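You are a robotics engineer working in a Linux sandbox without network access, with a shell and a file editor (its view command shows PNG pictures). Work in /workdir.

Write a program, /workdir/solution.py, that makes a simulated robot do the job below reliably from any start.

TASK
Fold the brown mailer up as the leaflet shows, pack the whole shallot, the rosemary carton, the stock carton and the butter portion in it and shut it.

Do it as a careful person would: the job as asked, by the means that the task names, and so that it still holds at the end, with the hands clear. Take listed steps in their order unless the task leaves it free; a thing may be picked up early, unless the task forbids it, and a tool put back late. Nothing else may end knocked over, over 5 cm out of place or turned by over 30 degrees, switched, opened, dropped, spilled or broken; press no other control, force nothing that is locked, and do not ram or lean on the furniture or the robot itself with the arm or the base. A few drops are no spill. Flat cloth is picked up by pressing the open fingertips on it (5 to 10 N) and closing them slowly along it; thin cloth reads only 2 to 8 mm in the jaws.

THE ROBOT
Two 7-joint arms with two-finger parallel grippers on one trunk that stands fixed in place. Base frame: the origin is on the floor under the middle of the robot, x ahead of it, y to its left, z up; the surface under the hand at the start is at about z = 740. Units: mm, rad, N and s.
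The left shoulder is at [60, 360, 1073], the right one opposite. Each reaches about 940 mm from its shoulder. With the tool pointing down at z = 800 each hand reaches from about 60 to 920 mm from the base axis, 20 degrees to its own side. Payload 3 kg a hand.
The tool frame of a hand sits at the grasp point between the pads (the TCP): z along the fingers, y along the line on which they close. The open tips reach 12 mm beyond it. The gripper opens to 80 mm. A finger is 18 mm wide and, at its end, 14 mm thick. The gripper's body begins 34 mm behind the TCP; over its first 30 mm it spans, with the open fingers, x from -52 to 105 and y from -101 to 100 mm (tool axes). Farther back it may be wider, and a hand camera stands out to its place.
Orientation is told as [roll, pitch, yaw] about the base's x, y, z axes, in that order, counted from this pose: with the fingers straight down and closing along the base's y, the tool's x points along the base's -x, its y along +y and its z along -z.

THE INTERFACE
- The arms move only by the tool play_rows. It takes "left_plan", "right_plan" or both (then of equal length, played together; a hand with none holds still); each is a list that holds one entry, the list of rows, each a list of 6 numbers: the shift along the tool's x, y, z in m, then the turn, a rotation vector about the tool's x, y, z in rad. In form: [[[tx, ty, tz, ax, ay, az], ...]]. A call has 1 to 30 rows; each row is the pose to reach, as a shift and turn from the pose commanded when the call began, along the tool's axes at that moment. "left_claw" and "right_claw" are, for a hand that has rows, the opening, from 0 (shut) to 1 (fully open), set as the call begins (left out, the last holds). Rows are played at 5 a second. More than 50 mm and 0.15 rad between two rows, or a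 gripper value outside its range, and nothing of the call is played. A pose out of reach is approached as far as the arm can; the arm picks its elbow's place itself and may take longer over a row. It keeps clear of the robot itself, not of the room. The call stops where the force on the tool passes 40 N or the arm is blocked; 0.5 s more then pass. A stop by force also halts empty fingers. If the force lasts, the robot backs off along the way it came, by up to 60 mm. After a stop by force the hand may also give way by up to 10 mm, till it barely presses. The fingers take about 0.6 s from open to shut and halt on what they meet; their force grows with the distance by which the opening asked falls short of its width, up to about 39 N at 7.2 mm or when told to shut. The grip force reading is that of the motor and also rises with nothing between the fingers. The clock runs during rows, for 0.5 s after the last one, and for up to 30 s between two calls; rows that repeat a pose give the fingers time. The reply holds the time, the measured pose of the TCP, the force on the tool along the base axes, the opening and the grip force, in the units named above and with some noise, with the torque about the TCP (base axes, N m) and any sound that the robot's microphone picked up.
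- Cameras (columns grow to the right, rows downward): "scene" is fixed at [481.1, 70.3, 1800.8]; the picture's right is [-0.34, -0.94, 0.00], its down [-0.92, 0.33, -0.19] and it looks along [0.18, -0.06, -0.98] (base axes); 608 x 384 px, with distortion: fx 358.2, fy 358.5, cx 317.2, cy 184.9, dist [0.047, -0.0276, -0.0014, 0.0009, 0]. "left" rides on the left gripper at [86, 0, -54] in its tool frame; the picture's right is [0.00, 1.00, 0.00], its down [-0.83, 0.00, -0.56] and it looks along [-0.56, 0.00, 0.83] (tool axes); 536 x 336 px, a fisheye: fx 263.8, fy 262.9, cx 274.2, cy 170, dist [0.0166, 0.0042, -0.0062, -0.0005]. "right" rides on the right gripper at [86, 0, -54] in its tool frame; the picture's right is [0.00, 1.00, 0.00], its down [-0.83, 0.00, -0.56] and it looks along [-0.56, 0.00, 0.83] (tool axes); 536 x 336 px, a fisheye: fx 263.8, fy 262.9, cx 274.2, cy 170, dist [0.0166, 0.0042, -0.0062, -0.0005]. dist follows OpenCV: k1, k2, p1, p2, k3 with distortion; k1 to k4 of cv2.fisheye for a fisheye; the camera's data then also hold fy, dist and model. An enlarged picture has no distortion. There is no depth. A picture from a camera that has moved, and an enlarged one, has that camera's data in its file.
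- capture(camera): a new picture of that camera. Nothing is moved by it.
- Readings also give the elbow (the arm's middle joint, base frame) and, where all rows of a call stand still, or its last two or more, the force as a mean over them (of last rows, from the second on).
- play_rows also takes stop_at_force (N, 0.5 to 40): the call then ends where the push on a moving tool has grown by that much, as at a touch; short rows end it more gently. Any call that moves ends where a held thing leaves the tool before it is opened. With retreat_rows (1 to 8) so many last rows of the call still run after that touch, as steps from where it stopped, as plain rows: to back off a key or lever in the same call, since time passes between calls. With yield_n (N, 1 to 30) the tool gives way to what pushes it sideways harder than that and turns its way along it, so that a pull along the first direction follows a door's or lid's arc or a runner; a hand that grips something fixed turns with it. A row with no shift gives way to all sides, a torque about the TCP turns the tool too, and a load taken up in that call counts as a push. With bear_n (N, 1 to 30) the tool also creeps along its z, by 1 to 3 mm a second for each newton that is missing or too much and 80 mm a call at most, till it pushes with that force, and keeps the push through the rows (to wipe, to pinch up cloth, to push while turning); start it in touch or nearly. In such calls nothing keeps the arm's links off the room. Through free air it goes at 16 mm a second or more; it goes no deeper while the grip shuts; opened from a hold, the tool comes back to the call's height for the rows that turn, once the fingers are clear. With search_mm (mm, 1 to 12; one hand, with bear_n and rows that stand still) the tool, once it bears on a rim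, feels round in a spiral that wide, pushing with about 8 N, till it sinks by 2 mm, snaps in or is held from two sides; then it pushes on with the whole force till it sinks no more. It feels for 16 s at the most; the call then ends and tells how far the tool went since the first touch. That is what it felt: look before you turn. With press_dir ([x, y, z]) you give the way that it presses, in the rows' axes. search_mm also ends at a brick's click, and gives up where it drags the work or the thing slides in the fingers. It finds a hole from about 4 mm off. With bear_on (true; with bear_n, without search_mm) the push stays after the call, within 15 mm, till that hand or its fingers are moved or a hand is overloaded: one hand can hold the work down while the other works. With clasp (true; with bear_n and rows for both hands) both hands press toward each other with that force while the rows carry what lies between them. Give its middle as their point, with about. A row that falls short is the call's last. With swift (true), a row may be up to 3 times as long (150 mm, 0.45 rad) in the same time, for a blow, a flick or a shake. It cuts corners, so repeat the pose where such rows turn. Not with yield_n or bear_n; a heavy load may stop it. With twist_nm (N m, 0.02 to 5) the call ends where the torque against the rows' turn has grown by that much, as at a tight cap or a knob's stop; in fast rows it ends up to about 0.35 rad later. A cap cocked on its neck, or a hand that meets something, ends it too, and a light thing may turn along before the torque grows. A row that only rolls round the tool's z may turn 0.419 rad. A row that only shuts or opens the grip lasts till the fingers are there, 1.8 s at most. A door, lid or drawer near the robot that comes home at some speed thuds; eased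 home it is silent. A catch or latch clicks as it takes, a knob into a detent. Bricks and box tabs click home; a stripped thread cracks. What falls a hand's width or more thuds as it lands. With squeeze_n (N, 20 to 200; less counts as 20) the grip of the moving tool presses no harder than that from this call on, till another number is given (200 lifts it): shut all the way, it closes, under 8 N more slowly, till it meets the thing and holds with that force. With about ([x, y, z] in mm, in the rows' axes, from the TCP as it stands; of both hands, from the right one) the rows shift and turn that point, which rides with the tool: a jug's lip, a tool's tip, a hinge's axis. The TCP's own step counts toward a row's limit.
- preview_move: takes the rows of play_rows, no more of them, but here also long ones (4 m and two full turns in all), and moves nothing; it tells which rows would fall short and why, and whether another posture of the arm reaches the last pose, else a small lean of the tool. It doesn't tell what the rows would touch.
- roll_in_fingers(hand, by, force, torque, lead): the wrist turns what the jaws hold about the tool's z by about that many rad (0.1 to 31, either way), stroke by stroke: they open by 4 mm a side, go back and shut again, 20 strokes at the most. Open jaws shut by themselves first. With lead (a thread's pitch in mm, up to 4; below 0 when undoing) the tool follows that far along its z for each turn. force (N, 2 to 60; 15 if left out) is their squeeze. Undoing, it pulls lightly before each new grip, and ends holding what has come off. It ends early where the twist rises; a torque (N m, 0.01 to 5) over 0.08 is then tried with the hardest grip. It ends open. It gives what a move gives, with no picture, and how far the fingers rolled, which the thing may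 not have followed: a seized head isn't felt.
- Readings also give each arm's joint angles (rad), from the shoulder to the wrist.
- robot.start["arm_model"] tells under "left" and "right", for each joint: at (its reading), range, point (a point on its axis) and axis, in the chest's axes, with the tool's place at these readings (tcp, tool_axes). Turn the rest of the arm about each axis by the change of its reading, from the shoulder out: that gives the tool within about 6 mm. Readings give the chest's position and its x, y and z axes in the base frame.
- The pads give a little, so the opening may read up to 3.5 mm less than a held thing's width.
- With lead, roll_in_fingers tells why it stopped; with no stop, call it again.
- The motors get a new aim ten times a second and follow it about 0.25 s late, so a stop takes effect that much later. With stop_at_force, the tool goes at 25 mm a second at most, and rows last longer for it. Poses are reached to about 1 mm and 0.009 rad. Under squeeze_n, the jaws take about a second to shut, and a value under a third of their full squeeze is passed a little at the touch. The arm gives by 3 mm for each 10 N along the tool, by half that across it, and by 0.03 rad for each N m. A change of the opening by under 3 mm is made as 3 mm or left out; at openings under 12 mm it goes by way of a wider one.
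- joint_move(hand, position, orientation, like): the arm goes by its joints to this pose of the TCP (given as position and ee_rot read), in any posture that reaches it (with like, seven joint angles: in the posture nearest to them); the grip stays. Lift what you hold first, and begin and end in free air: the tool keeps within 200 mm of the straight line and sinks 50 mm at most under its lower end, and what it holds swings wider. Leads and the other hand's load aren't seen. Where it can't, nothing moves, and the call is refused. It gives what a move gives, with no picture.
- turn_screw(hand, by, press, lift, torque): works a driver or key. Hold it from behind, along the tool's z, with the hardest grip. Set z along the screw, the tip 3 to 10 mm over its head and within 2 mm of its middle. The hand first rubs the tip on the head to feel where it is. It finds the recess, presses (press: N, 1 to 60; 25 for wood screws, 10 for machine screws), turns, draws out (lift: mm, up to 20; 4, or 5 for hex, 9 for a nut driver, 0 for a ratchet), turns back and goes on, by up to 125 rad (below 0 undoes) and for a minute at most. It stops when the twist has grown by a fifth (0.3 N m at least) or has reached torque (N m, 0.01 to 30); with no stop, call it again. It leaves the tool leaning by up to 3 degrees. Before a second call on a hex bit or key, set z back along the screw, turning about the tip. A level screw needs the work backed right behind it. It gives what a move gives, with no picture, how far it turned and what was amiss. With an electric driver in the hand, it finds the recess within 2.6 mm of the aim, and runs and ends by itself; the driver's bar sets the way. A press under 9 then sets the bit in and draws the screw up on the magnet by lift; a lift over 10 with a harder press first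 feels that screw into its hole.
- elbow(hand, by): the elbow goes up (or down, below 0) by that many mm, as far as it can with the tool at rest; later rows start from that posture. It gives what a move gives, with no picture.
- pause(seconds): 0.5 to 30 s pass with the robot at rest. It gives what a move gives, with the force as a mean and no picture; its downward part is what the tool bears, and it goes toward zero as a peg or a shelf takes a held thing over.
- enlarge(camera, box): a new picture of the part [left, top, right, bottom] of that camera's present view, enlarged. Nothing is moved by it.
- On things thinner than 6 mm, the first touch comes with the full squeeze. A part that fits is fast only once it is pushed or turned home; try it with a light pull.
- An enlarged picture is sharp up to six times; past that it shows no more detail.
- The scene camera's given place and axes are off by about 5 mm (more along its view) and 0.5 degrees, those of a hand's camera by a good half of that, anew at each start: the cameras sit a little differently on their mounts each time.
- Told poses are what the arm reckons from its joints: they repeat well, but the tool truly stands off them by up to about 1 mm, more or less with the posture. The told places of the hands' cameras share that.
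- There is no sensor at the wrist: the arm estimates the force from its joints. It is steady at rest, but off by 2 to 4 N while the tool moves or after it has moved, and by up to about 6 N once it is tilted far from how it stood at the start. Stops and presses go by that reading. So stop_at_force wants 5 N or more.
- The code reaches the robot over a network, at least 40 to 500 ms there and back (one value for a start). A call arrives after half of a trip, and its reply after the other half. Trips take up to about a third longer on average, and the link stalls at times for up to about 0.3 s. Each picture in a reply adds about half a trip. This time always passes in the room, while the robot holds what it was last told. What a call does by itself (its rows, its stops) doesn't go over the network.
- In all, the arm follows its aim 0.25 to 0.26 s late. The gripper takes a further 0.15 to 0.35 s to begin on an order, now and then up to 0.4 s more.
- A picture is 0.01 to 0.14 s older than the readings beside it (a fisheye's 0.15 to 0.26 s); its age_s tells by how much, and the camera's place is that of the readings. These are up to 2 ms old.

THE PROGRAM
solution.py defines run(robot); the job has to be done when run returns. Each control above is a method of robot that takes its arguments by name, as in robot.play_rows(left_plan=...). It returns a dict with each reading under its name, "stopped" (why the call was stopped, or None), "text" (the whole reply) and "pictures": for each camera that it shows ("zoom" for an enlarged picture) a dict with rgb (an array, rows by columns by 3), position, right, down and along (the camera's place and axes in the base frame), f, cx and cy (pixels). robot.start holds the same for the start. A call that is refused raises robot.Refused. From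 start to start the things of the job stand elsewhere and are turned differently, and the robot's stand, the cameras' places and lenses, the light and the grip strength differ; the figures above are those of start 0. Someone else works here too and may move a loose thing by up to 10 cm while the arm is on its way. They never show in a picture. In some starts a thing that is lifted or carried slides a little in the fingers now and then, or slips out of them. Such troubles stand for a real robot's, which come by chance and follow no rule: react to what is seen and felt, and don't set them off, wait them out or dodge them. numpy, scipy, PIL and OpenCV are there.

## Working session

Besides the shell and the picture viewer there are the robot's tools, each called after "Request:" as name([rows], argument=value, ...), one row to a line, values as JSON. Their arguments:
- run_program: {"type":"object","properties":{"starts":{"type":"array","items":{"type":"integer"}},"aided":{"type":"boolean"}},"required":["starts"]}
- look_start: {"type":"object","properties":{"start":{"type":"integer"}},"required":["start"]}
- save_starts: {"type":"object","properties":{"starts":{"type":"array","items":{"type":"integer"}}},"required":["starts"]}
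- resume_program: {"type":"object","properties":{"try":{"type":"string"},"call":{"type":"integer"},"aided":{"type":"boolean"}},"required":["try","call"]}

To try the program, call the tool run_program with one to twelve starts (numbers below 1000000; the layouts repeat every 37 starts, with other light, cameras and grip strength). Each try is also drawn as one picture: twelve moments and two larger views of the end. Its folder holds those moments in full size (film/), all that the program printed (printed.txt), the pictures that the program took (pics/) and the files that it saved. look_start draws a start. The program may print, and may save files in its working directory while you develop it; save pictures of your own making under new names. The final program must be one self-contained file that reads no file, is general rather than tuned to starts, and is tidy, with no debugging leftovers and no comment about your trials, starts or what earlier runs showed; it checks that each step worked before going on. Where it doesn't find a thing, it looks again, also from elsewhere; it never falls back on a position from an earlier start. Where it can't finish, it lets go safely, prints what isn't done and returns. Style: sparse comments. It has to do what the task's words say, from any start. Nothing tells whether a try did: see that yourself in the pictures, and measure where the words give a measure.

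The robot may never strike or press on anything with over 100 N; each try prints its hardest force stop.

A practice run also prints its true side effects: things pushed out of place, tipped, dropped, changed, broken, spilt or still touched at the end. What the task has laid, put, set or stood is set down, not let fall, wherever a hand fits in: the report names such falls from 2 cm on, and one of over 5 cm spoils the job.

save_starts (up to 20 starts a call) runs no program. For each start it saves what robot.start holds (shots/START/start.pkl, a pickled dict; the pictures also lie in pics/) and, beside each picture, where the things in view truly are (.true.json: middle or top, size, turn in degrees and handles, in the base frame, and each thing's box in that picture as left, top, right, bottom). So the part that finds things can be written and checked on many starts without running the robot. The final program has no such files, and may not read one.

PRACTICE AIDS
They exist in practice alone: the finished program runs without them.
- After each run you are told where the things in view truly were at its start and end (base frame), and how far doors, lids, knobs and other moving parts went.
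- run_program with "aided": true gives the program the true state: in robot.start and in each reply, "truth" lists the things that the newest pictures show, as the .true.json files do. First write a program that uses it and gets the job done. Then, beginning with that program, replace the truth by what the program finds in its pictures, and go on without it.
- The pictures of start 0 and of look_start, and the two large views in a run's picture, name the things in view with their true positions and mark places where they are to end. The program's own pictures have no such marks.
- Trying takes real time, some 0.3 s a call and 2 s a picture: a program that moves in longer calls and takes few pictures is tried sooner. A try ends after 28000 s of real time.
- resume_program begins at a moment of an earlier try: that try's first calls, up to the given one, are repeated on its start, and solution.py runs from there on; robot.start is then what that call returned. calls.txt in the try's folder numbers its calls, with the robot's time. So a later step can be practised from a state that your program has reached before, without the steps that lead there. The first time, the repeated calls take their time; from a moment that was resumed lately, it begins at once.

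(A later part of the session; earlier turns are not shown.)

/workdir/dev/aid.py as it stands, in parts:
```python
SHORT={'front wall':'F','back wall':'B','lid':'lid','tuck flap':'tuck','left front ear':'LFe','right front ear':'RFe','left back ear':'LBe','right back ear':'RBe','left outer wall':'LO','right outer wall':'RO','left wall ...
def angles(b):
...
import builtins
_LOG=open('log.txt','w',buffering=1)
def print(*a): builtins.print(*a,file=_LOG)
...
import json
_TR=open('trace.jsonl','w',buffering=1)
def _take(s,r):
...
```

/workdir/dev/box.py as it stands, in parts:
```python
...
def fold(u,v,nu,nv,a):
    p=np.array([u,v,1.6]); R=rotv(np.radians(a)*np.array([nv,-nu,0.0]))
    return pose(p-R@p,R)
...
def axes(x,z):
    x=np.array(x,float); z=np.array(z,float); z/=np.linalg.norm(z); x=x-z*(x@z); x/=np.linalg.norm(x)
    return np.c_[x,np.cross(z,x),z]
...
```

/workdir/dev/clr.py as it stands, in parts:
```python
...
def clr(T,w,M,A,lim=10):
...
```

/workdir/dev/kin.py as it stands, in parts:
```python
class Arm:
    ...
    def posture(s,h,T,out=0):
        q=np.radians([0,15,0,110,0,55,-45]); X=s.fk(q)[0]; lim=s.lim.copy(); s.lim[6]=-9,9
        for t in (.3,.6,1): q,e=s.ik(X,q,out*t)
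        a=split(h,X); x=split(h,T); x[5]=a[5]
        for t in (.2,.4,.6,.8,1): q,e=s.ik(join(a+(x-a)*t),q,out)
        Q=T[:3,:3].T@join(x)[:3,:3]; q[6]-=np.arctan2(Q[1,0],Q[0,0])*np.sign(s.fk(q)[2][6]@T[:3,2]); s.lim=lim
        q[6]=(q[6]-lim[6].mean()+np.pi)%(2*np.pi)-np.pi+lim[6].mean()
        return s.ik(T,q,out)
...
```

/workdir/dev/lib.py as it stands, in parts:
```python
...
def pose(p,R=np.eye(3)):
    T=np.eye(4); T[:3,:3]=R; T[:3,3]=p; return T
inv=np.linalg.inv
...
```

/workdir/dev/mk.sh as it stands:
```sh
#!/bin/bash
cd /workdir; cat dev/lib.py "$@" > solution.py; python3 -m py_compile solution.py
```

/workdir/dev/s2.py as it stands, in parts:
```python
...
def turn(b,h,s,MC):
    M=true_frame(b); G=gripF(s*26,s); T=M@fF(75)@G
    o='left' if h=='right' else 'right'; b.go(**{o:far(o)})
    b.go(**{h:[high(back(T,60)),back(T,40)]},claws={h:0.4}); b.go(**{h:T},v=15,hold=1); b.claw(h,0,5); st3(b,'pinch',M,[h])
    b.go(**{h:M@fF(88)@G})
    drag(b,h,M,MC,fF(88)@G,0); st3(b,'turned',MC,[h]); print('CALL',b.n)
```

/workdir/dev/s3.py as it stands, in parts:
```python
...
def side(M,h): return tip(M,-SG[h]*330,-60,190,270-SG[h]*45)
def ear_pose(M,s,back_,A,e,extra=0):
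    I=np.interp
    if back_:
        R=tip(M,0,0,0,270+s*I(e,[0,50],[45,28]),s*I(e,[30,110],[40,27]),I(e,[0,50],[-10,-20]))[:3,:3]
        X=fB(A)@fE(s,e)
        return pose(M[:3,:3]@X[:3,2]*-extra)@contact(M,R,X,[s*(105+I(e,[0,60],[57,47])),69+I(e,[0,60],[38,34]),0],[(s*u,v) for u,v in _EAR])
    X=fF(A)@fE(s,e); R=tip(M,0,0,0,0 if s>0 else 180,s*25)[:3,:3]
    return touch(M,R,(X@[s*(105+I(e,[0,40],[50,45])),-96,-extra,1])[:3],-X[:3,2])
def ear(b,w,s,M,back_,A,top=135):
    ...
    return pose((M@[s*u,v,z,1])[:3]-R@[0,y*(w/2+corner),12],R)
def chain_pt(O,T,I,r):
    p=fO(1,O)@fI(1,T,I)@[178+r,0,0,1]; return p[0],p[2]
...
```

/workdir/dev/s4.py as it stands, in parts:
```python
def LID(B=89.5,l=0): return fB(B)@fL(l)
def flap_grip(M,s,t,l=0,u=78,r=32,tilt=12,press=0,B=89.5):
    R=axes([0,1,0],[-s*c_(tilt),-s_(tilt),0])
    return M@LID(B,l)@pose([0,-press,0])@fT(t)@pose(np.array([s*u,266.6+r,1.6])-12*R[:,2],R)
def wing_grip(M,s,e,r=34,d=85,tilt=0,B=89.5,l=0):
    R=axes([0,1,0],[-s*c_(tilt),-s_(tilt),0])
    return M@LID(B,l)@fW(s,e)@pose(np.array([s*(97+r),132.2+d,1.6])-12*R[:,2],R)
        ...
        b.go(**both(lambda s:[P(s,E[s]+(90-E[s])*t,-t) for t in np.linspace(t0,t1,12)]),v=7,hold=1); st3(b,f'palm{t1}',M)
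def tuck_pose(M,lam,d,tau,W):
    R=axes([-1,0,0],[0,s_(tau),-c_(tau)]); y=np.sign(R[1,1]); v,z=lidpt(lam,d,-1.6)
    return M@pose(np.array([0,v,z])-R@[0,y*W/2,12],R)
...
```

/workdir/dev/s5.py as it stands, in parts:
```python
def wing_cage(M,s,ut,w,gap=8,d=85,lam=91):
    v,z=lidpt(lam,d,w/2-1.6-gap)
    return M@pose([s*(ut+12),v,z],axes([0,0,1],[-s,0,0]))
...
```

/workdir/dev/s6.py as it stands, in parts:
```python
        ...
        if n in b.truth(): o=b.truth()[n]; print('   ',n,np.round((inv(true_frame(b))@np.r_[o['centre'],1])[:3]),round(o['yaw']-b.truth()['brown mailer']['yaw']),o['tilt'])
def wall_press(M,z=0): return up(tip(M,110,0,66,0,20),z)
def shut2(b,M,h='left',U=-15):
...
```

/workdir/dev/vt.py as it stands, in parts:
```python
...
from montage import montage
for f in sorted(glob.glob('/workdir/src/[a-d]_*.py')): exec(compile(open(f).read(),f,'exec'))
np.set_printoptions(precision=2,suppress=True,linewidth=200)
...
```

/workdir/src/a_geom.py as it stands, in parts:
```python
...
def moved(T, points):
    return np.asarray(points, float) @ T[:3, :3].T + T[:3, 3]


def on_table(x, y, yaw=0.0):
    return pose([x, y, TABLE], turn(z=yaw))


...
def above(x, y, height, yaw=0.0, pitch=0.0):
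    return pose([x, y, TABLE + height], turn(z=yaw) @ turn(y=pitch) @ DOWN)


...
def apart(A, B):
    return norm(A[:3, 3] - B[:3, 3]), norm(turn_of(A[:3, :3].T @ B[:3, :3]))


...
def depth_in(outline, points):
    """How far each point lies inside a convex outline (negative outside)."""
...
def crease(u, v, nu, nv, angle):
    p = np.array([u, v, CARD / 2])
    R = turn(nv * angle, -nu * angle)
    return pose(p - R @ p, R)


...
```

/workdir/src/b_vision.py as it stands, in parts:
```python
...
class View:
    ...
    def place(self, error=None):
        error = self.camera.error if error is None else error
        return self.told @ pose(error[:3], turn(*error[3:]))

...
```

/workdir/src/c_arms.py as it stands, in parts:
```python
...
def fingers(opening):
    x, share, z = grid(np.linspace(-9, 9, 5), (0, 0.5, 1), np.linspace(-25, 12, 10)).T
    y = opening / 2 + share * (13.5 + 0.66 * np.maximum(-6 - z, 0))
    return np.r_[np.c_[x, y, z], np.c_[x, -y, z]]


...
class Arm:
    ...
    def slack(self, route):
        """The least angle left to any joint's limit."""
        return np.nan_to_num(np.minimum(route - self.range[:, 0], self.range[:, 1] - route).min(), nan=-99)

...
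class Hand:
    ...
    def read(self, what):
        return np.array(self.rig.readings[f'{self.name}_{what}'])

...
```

```bash
cd /workdir; cat > src/d_poses.py <<'EOF'


# Hand poses in the mailer's frame.

def tip(u, v, z, facing, lean_u=0, lean_v=0, at=(0, 0, 12)):
    """A hand from above with its point `at` on (u, v, z), its camera toward `facing`, leaning toward u and v."""
    R = turn(-lean_v, lean_u) @ turn(z=180 + facing) @ DOWN
    return pose([u, v, z] - R @ at, R)


def presser(u, v, z):
    return tip(u, v, z, 90, 0, 26, (9, 0, 12))


def pusher(u, facing, v, z, lean=0):
    """Shut fingers that push toward the lid."""
    return tip(u, v, z, facing, 0, -lean, (9 * sin(facing), -13.5 * cos(facing), 12))


def plough(u, facing, angle):
    """The pusher behind the front wall when that stands at the angle."""
    lean = np.clip((angle - 15) * 0.75, 0, 30)
    along = np.array([-cos(angle), sin(angle)])
    corner = moved(fold('front', angle), [0, -132, 0])[1:]
    v, z = corner - 12 * (np.array([-sin(lean), cos(lean)]) if angle + lean < 90 else along)
    return pusher(u, facing, v + 2, z, lean)


def front_grip(s, angle):
    return fold('front', angle) @ pose([s * 26, -122, CARD / 2], axes([s, 0, 0], [0, 1, 0]))


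def front_hold(s, angle):
    """A grip on the front wall that leans out of the other hand's way."""
    return fold('front', angle) @ pose([s * 45, -123, CARD / 2], axes([s, 0, 0], [-s * sin(25), cos(25), 0]))


def hinged(s, back_angle, front_angle, slack):
    """The grip on the front wall while the floor swings up about the back crease."""
    return crease(0, 69, 0, -1, back_angle) @ pose([0, slack, 0]) @ front_grip(s, front_angle)


def behind_ear(ear, wall_angle, angle, gap=0):
    """Shut fingers that just touch the outside of an ear."""
    wall, _, outline = PANELS[ear]
    s = ear[1]
    if wall == 'front':
        R = tip(0, 0, 0, 90 - 90 * s, s * 25)[:3, :3]
        point = s * np.interp(angle, [0, 40], [155, 150]), -96, 0
    else:
        R = tip(0, 0, 0, 270 + s * np.interp(angle, [0, 50], [45, 28]), s * np.interp(angle, [30, 110], [40, 27]),
                np.interp(angle, [0, 50], [-10, -20]))[:3, :3]
        point = s * np.interp(angle, [0, 60], [162, 152]), np.interp(angle, [0, 60], [107, 103]), 0
    X = fold(wall, wall_angle) @ fold(ear, angle)
    T = pose(moved(X, point) - 12 * R[:, 2], R)
    inside = moved(inv(X) @ T, fingers(0))
    return pose(-X[:3, 2] * (inside[depth_in(outline, inside) > -0.6, 2].max(initial=0) + gap)) @ T


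def straddle(s, u, z, lean=0, reach=13.5):
    """Half-open fingers across a side wall; the inner one's tip is at (u, z), `reach` from its pad."""
    return tip(s * u, -5, z, 270, s * lean, at=(0, -s * (STRADDLE / 2 + reach), 12))


def roll(s, angle):
    """The straddling fingers on the inner wall, which is turned in by the angle from the upright outer wall."""
    wall = fold(('outer', 1), 90) @ fold(('top', 1), 0.6 * angle) @ fold(('inner', 1), 0.4 * angle)
    u, _, z = moved(wall, [229 if angle <= 90 else 215.5, 0, 0])
    return straddle(s, u, z, reach=13.5 if angle <= 90 else 0)


def lid_frame(angle):
    return pose([0, 0.7, 0]) @ fold('back', 89.5) @ fold('lid', angle)


def from_side(s, u, v, z, slant=0):
    """A level hand beside the upright lid; it is given in the flat lid's place."""
    return pose([s * u, v, z], axes([0, cos(slant), sin(slant)], [-s, 0, 0]))


def flap_grip(s, angle, press=0):
    R = axes([0, 1, 0], [-s * cos(12), -sin(12), 0])
    return pose([0, -press, 0]) @ fold('flap', angle) @ pose([s * 78, 298.6, CARD / 2] - 12 * R[:, 2], R)


def wing_grip(s, angle):
    return fold(('wing', s), angle) @ from_side(s, 143, 217, CARD / 2)


def wing_palm(s, angle, gap):
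    """The open hand with its palm on the wing's edge."""
    return from_side(s, 63 + 53.3 * cos(angle) + 1.6 * sin(angle) + gap, 227, 53.3 * sin(angle) - 20.4, 3)


def wing_cage(s, u, opening, gap):
    """One finger behind the lid and the other, with its tip at u, against the wing."""
    return from_side(s, u + 12, 217, opening / 2 - gap)


def lid_cage(s, flap_angle, press=2):
    """One finger behind the lid and the other on the flap, in the flat lid's place."""
    R = axes([s, 0, 0], [0, -cos(40), sin(40)])
    point = moved(fold('flap', flap_angle), [0, 298.6 - press, 0])
    return pose(point - R @ [0, s * CAGE / 2, 12], R)


def on_lid(s, angle, lean):
    """The cage's rear finger on the lid."""
    R = axes([s, 0, 0], [0, sin(lean), -cos(lean)])
    return pose(moved(lid_frame(angle), [0, 229, 0]) - R @ [0, -s * CAGE / 2, 12], R)


def on_wall(s, u, z):
    """Nearly level, open fingers over the top of a side wall."""
    R = axes([0, 0, 1], [-s * cos(8), 0, -sin(8)])
    return pose([s * u, 0, 66.3 + z] - R @ [-9, 0, 12], R)


STRADDLE, CAGE = 48, 43.5
# The blank's outline with a margin, and the room that a hand needs before its front wall.
EXTENT = [(s * u, v, 0) for s in (-1, 1) for u, v in ((254, 80), (254, -80), (165, 255), (100, 338), (184, -145), (70, -225))]
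# Where each grocery goes: u, v, its turn, how far off its middle it is held, and how far it is slid to the back wall.
PACKING = {'butter': (12, 31, 0, 19, 8), 'rosemary': (-47, 9, 0, 0, 9),
           'stock': (54, -11, 0, 10, 0), 'shallot': (6, -31, 33, 0, 0)}
EOF
python3 - <<'EOF'
import glob,numpy as np
A={}; 
for f in ['dev/lib.py','dev/aid.py','dev/box.py','dev/clr.py','dev/kin.py','dev/s2.py','dev/s3.py','dev/s4.py','dev/s5.py','dev/s6.py']:
    src=open(f).read().replace("open('log.txt','w',buffering=1)","None").replace("open('trace.jsonl','w',buffering=1)","None"); exec(src,A)
for f in sorted(glob.glob('src/[a-d]_*.py')): exec(open(f).read())
I=np.eye(4)
def c(n,a,b): print(n,np.round(apart(a,b),2))
c('pusher',pusher(-30,0,-140,15,20),A['tip'](I,-30,-140,15,0,0,-20,at=(0,-13.5,12)))
for f in (0,90,180,270): print(f,moved(pusher(0,f,-132,0),fingers(0)[fingers(0)[:,2]>-5])[:,1].max())
for s,h in ((1,'right'),(-1,'left')):
    c('hold',front_hold(s,80),A['HF'](I,h,80))
    c('grip',front_grip(s,60),A['fF'](60)@A['gripF'](s*26,s))
    c('hinged',hinged(s,87,12,7),A['fold'](0,69,0,-1,87)@pose([0,7,0])@A['fF'](12)@A['gripF'](s*26,s))
    for e in (0,30,60,135):
        c(f'fear{e}',behind_ear(('front ear',s),90,e),A['ear_pose'](I,s,False,90,e)); c(f'bear{e}',behind_ear(('back ear',s),66,e),A['ear_pose'](I,s,True,66,e))
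    c('str',straddle(s,236,14,8),A['finger'](I,s,236,14,48,lean=8))
    for a in (70,120): c('roll',roll(s,a),A['finger'](I,s,*A['chain_pt'](90,a*.6,a*.4,51 if a<=90 else 37.5),48,corner=13.5 if a<=90 else 0))
    c('flap',lid_frame(0)@flap_grip(s,70,2.5),A['flap_grip'](I,s,70,press=2.5))
    c('wing',lid_frame(0)@wing_grip(s,40),A['wing_grip'](I,s,40))
    e=60; v,z=A['lidpt'](91,95,53.3*sin(e)-22); c('palm',lid_frame(-.5)@wing_palm(s,e,3),A['palm'](I,s,97+53.3*cos(e)+1.6*sin(e)+3,v,z,2))
    c('wcage',lid_frame(-.5)@wing_cage(s,56,32,11),A['wing_cage'](I,s,56,32,11))
    c('wall',on_wall(s,104.5,4),A['wall_press'](I,4,104.5,s))
c('cage',lid_frame(-.5)@lid_cage(-1,55),A['cage'](I,91,55,44,push=2)); c('cage',lid_frame(72.5)@lid_cage(-1,111),A['cage'](I,18,111,43,-42,push=2))
c('onlid',on_lid(-1,84.5,0),A['tuck_pose'](I,6,96.7,0,44))
S=np.diag([-1,1,1,1.]); Y=np.diag([1,-1,1,1.]); c('mirror',lid_cage(1,80),S@lid_cage(-1,80)@Y); c('mirror',on_lid(1,80,10),S@on_lid(-1,80,10)@Y)
for a in (15,40,55,95):
    l=np.clip((a-15)*0.75,0,30); d=np.array([-cos(a),sin(a)]); n=np.array([-sin(a),-cos(a)]); C=np.array([-69,1.6])+63*d+1.6*n
    p=C-12*(np.array([-sin(l),cos(l)]) if 90-a>l else d)+[2,0]; c('plough',plough(0,0,a),pusher(0,0,p[0],p[1],l))
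import time
for h in ('left','right'):
    arm=Arm(A['ARM'],h); old=A['Arm'](A['ARM'],h); s=SIDE[h]
    for T,sw in ((above(450,300*s,270,-60*s,-18),60),(above(600,0,100,-200*s),20),(above(600,100*s,100,40*s),0),(on_table(500,0,-90)@on_wall(-s,200,40),15),(on_table(500,0,-90)@front_hold(-s,90),60)):
        t=time.time(); q=arm.posture(T,sw); t=time.time()-t; print(np.round(q),np.round(np.degrees(old.posture(h,T,sw)[0])),round(arm.slack(q)),round(t,3))
EOF
```

```text
pusher [0. 0.]
0 -132.0
90 -132.0
180 -132.0
270 -132.0
hold [0. 0.]
grip [0. 0.]
hinged [0. 0.]
fear0 [1.69 0.  ]
bear0 [0.96 0.  ]
fear30 [0. 0.]
bear30 [0.47 0.  ]
fear60 [0. 0.]
bear60 [0. 0.]
fear135 [0. 0.]
bear135 [0. 0.]
str [75.  0.]
roll [75.  0.]
roll [48.  0.]
flap [0.7 0. ]
wing [0.73 0.  ]
palm [0.21 0.  ]
wcage [0.21 1.  ]
wall [0. 0.]
hold [0. 0.]
grip [0. 0.]
hinged [0. 0.]
fear0 [1.69 0.  ]
bear0 [0.96 0.  ]
fear30 [0. 0.]
bear30 [0.47 0.  ]
fear60 [0. 0.]
bear60 [0. 0.]
fear135 [0. 0.]
bear135 [0. 0.]
str [75.  0.]
roll [75.  0.]
roll [48.  0.]
flap [0.7 0. ]
wing [0.73 0.  ]
palm [0.21 0.  ]
wcage [0.21 1.  ]
wall [0. 0.]
cage [0.42 1.  ]
cage [0.4 1. ]
onlid [0.1 0. ]
mirror [0. 0.]
mirror [0. 0.]
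plough [0. 0.]
plough [0. 0.]
plough [0. 0.]
plough [0. 0.]
[-108.   68.  111.  154.  -58.   61.  -14.] [-108.   68.  111.  154.  -58.   61.  -14.] 20 0.01
[   5.   40.   32.  103.  -29.   45. -149.] [   5.   40.   32.  103.  -29.   45. -149.] 43 0.01
[ 26.  28.   0. 116.  -0.  35.  66.] [ 26.  28.   0. 116.  -0.  35.  66.] 33 0.006
[-35.  32.  29. 135.  73.  71.  20.] [-35.  32.  29. 135.  73.  71.  20.] 39 0.009
[-47.  71.  66. 137. -92.  35.  -4.] [-47.  71.  66. 137. -92.  35.  -4.] 28 0.01
[-108.   68.  111.  154.  -58.   61.  -14.] [-108.   68.  111.  154.  -58.   61.  -14.] 20 0.009
[   5.   40.   32.  103.  -29.   45. -148.] [   5.   40.   32.  103.  -29.   45. -148.] 43 0.009
[ 26.  28.   0. 117.  -0.  35.  66.] [ 26.  28.   0. 117.  -0.  35.  66.] 33 0.006
[-35.  32.  29. 135.  73.  71.  20.] [-35.  32.  29. 135.  73.  71.  20.] 39 0.009
[-48.  71.  66. 137. -92.  35.  -4.] [-48.  71.  66. 137. -92.  35.  -4.] 28 0.009
```

```bash
cd /workdir; sed -i 's/at=(0, -s \* (STRADDLE \/ 2 + reach), 12)/at=(0, s * (STRADDLE \/ 2 + reach), 12)/' src/d_poses.py; cut -c1-175 runs/058*/log.txt | sed 's/q\[[^]]*\]//; s/RFe=[0-9]* //; s/RBe=[0-9]* //; s/RO=.*RI=[0-9]* //' | head -32; cut -c1-220 runs/059*/log.txt | sed 's/q\[[^]]*\]//; s/RFe=[0-9]* //; s/RBe=[0-9]* //; s/RO=.*RI=[0-9]* //' | head -12;  cut -c1-220 runs/070*/log.txt | sed 's/q\[[^]]*\]//g; s/[LR][FB]e=[0-9]* //g; s/[LR][OTI]=[0-9]* //g' | head -32
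```

```text
swing left 8.8 [-100, 69, 112, 149, -61, 83, 6] [-100, 68, 112, 149, -60, 82, 6] 
swing right 2.9 [-68, 60, 86, 149, -68, 39, -20] [-68, 58, 86, 149, -66, 37, -21] 
10 hold r(46 -69 56) F(1 -0 18) w2.9 F=90 B=88 LFe=79 LBe=82 RW=45  c(-0 0 1) y0 t0 
14 edge l(-276 -5 20) F(-1 1 -0) w47.2 r(47 -69 79) F(1 -0 -0) w2.9 F=90 B=88 LFe=79 LO=1 RW=45  c(1 -1 23) y0 t1 
15 down l(-266 -4 37) F(-6 2 0) w46.4 r(48 -69 57) F(6 0 3) w2.9 F=90 B=88 LFe=79 LBe=82 LO=7  c(3 0 3) y0 t1 
16 press l(-266 -4 38) F(-7 2 0) w46.2 r(48 -69 56) F(6 0 18) w2.9 F=90 B=88 LFe=79 LBe=82 LO=6  c(2 0 1) y0 t0 
17 a50 l(-215 -5 94) F(-2 3 -2) w47.5 F=89 LFe=80 LBe=82 LO=21  c(2 0 1) y0 t0 
18 a90 l(-146 -5 120) F(-0 0 0) w47.5 F=90 LFe=88 LBe=87 LO=60  c(1 0 1) y0 t0 
19 a116 l(-100 -5 107) F(-0 2 0) w47.9 F=90 LFe=89 LBe=89 LO=84  c(1 0 1) y0 t0 
CALL 19
21 r84 l(-90 -5 89) F(1 1 2) w47.9 F=90 LFe=90 LBe=89 LO=88  c(1 1 1) y0 t0 
22 r90 0 l(-89 -5 83) F(-0 3 2) w47.9 F=90 LFe=89 LBe=89 LO=87  c(1 1 1) y0 t0 
23 r95 0 l(-89 -5 80) F(0 2 2) w47.9 F=90 LFe=90 LBe=89 LO=87  c(1 1 1) y0 t0 
24 r100 0 l(-89 -5 75) F(1 1 3) w47.9 F=90 LFe=90 LBe=89 LO=87  c(1 1 1) y0 t0 
25 r105 0 l(-90 -6 73) F(2 1 2) w47.9 F=90 LFe=89 LBe=89 LO=87  c(1 1 1) y0 t0 
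26 r110 0 l(-90 -5 69) F(2 -1 2) w47.9 F=90 LFe=89 LBe=89 LO=87  c(1 1 1) y0 t0 
27 r115 0 l(-91 -5 66) F(4 -2 3) w48.1 F=90 LFe=89 LBe=89 LO=87  c(1 1 1) y0 t0 
28 r120 0 l(-92 -5 63) F(3 -2 4) w48.1 F=90 LFe=89 LBe=89 LO=87  c(-0 1 1) y0 t0 
29 r125 0 l(-93 -5 59) F(4 0 3) w48.4 F=90 LFe=90 LBe=89 LO=87  c(-0 1 1) y0 t0 
30 r130 0 l(-95 -5 57) F(4 -0 2) w48.6 F=90 LFe=90 LBe=89 LO=88  c(-0 1 1) y0 t0 
31 r135 0 l(-97 -5 54) F(6 1 2) w48.8 F=90 LFe=90 LBe=89 LO=88  c(-0 1 1) y0 t0 
32 W36 l(-102 -5 46) F(2 0 4) w36.1 F=90 LFe=90 LBe=90 LO=89  c(-0 0 1) y0 t0 
33 W26 l(-103 -5 43) F(4 -0 3) w26.7 F=90 LFe=90 LBe=90 LO=89  c(-0 0 1) y0 t0 
34 W18 l(-102 -5 41) F(5 -2 7) w21.1 F=90 LFe=90 LBe=90 LO=89  c(-1 0 1) y0 t0 
36 W6.5 l(-102 -5 41) F(6 -1 11) w20.6 F=90 LFe=90 LBe=90 LO=89  c(-1 0 1) y0 t0 
SHORT left 15 0.02 
37 z13 l(-102 -5 40) F(1 -5 35) w20.8 F=90 LFe=90 LBe=90 LO=89  c(-1 0 1) y0 t0 
38   w l(-102 -5 39) F(1 -5 35) w20.8 F=90 LFe=90 LBe=90 LO=89  c(-1 0 1) y0 t0 
39   w l(-102 -5 39) F(1 -4 34) w20.7 F=90 LFe=90 LBe=90 LO=89  c(-1 0 1) y0 t0 
40   w l(-102 -5 39) F(1 -4 34) w20.6 F=90 B=88 LFe=90 LBe=90 LO=89  c(-1 0 1) y0 t0 
41   w l(-102 -5 38) F(1 -4 33) w20.4 F=90 B=88 LFe=90 LBe=90 LO=89  c(-1 0 1) y0 t0 
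43 W5.5 l(-102 -5 32) F(13 -1 21) w21.8 F=90 B=88 LFe=90 LBe=90 LO=89  c(-2 0 1) y0 t0 
2 clamp l(-100 -5 41) F(-0 -3 9) w21.6 F=90 LFe=90 LBe=90 LO=90  c(-1 -0 1) y-0 t0 
3 roll2 l(-104 -5 42) F(-4 -2 10) w11.8 F=90 LFe=90 LBe=90 LO=90  c(0 -0 1) y-0 t0 
4 roll11 l(-106 -5 41) F(3 1 6) w12.4 F=90 LFe=90 LBe=90 LO=90  c(0 -0 1) y-0 t0 
5 roll0 l(-105 -5 40) F(1 -1 6) w9.2 F=90 LFe=90 LBe=90 LO=90  c(0 -0 1) y-0 t0 
8 W6.5 l(-106 -5 36) F(1 1 3) w9.4 F=90 LFe=90 LBe=90 LO=90  c(0 -0 1) y-0 t0 
9 z12 l(-105 -5 32) F(-5 -2 24) w9.4 F=90 LFe=90 LBe=90 LO=90  c(0 -0 1) y-0 t0 heard: click, click
11 set l(-105 -5 31) F(-6 -2 27) w9.4 F=90 LFe=90 LBe=90 LO=90  c(0 1 1) y-0 t0 
14 done l(-330 -58 201) F(1 0 1) w28.5 F=90 B=89 LFe=90 RW=45  c(0 1 2) y-0 t0 
swing left 5.0 [-63, 18, 58, 127, 67, 75, 49] [-61, 17, 56, 127, 68, 76, 48] 
swing right 3.9 [-61, 18, 57, 126, 66, 76, 49] [-60, 17, 55, 126, 67, 77, 48] 
CALL 19
21 fpinch l(-90 77 233) F(0 2 -0) w2.5 F=90 B=89 LFe=90 LBe=90 LO=90 LT=88 LI=91 RW=45  c(-0 0 2) y-0 t1 
3 stock carton r(54 -20 44) F(-0 1 -1) w33.4 F=90 B=89 lid=-1 RW=45  c(0 0 1) y0 t0 
4 down r(54 -20 34) F(-0 0 0) w33.4 F=90 B=89 lid=-1 RW=45  c(0 0 1) y0 t0 
    whole shallot [-378.  177.   15.] 272 0
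    rosemary carton [-50.   6.  14.] 93 0
    stock carton [54. -9. 14.] 90 0
    butter portion [14. 31. 14.] 90 0
12 whole shallot l(5 -31 41) F(1 -1 -1) w32.9 F=90 B=89 lid=-1  c(0 0 1) y0 t0 
13 down l(5 -31 30) F(-1 1 -0) w32.9 F=90 B=89 lid=-1  c(-0 1 1) y0 t0 
    whole shallot [  6. -33.  18.] -57 0
    rosemary carton [-53.   7.  14.] 91 0
    stock carton [58. -9. 14.] 91 0
    butter portion [15. 29. 14.] 92 0
CALL 19
swing left 4.1 [-58, 19, 55, 125, 65, 76, 48] [-57, 18, 53, 125, 66, 77, 48] 
swing right 3.8 [-72, 16, 66, 131, 68, 74, 47] [-69, 16, 64, 130, 68, 75, 46] 
CALL 21
23 fpinch l(-90 71 234) F(0 1 -1) w2.5 F=90 B=89 LW=1 RW=45  c(0 0 1) y0 t0 
24 t50 l(-90 44 222) F(-0 2 8) w2.5 F=90 B=89 lid=1 tuck=50 LW=1 RW=45  c(0 0 2) y0 t0 
25 t100 l(-90 37 193) F(-1 0 5) w2.5 F=90 B=89 tuck=100 LW=1 RW=45  c(0 0 2) y0 t0 
27 t55 l(-90 42 219) F(0 3 0) w2.5 F=90 B=89 tuck=55 LW=1 RW=45  c(0 0 1) y0 t0 
29 foff l(-198 24 233) F(2 2 -1) w23.6 F=90 B=89 tuck=55 LW=1 RW=45  c(0 0 1) y0 t0 
CALL 29
32 wpinch l(-143 70 150) F(-0 2 -1) w2.9 r(129 37 150) F(1 1 3) w2.7 tuck=55 RW=46  c(-0 -0 1) y0 t0 
33 w50 l(-127 34 150) F(-3 1 -1) w2.9 r(126 35 150) F(3 2 3) w2.9 tuck=55 LW=49 RW=51  c(-0 -0 1) y0 t0 
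36 wopen l(-139 50 150) F(1 0 -2) w79.8 r(128 37 150) F(-0 1 1) w79.5 tuck=55 LW=25 RW=47  c(-0 -0 1) y0 t0 
37 palm0 l(-124 71 160) F(0 3 -2) w79.8 r(112 55 160) F(-0 3 -1) w79.5 tuck=55 LW=25 RW=47  c(-0 -0 1) y0 t0 
CALL 38
39 palm1 l(-64 41 160) F(-3 2 -1) w79.8 r(64 41 160) F(6 2 0) w79.5 tuck=55 LW=91 RW=89  c(-1 2 1) y-1 t0 
CALL 39
41 wc0 l(-152 68 150) F(0 3 -2) w31.6 r(151 68 150) F(0 2 0) w32.4 lid=1 tuck=55 LW=46 RW=56  c(1 -1 1) y-0 t0 
42 wc100 l(-112 68 150) F(-2 3 -1) w31.6 r(112 68 150) F(3 2 -0) w32.4 lid=-1 tuck=55 LW=86 RW=90  c(2 0 1) y-1 t0 
43 wc80 l(-93 68 149) F(-4 2 -1) w31.6 r(92 68 150) F(3 3 0) w32.5 lid=-2 tuck=55 LW=127 RW=130  c(1 2 1) y-0 t0 
```

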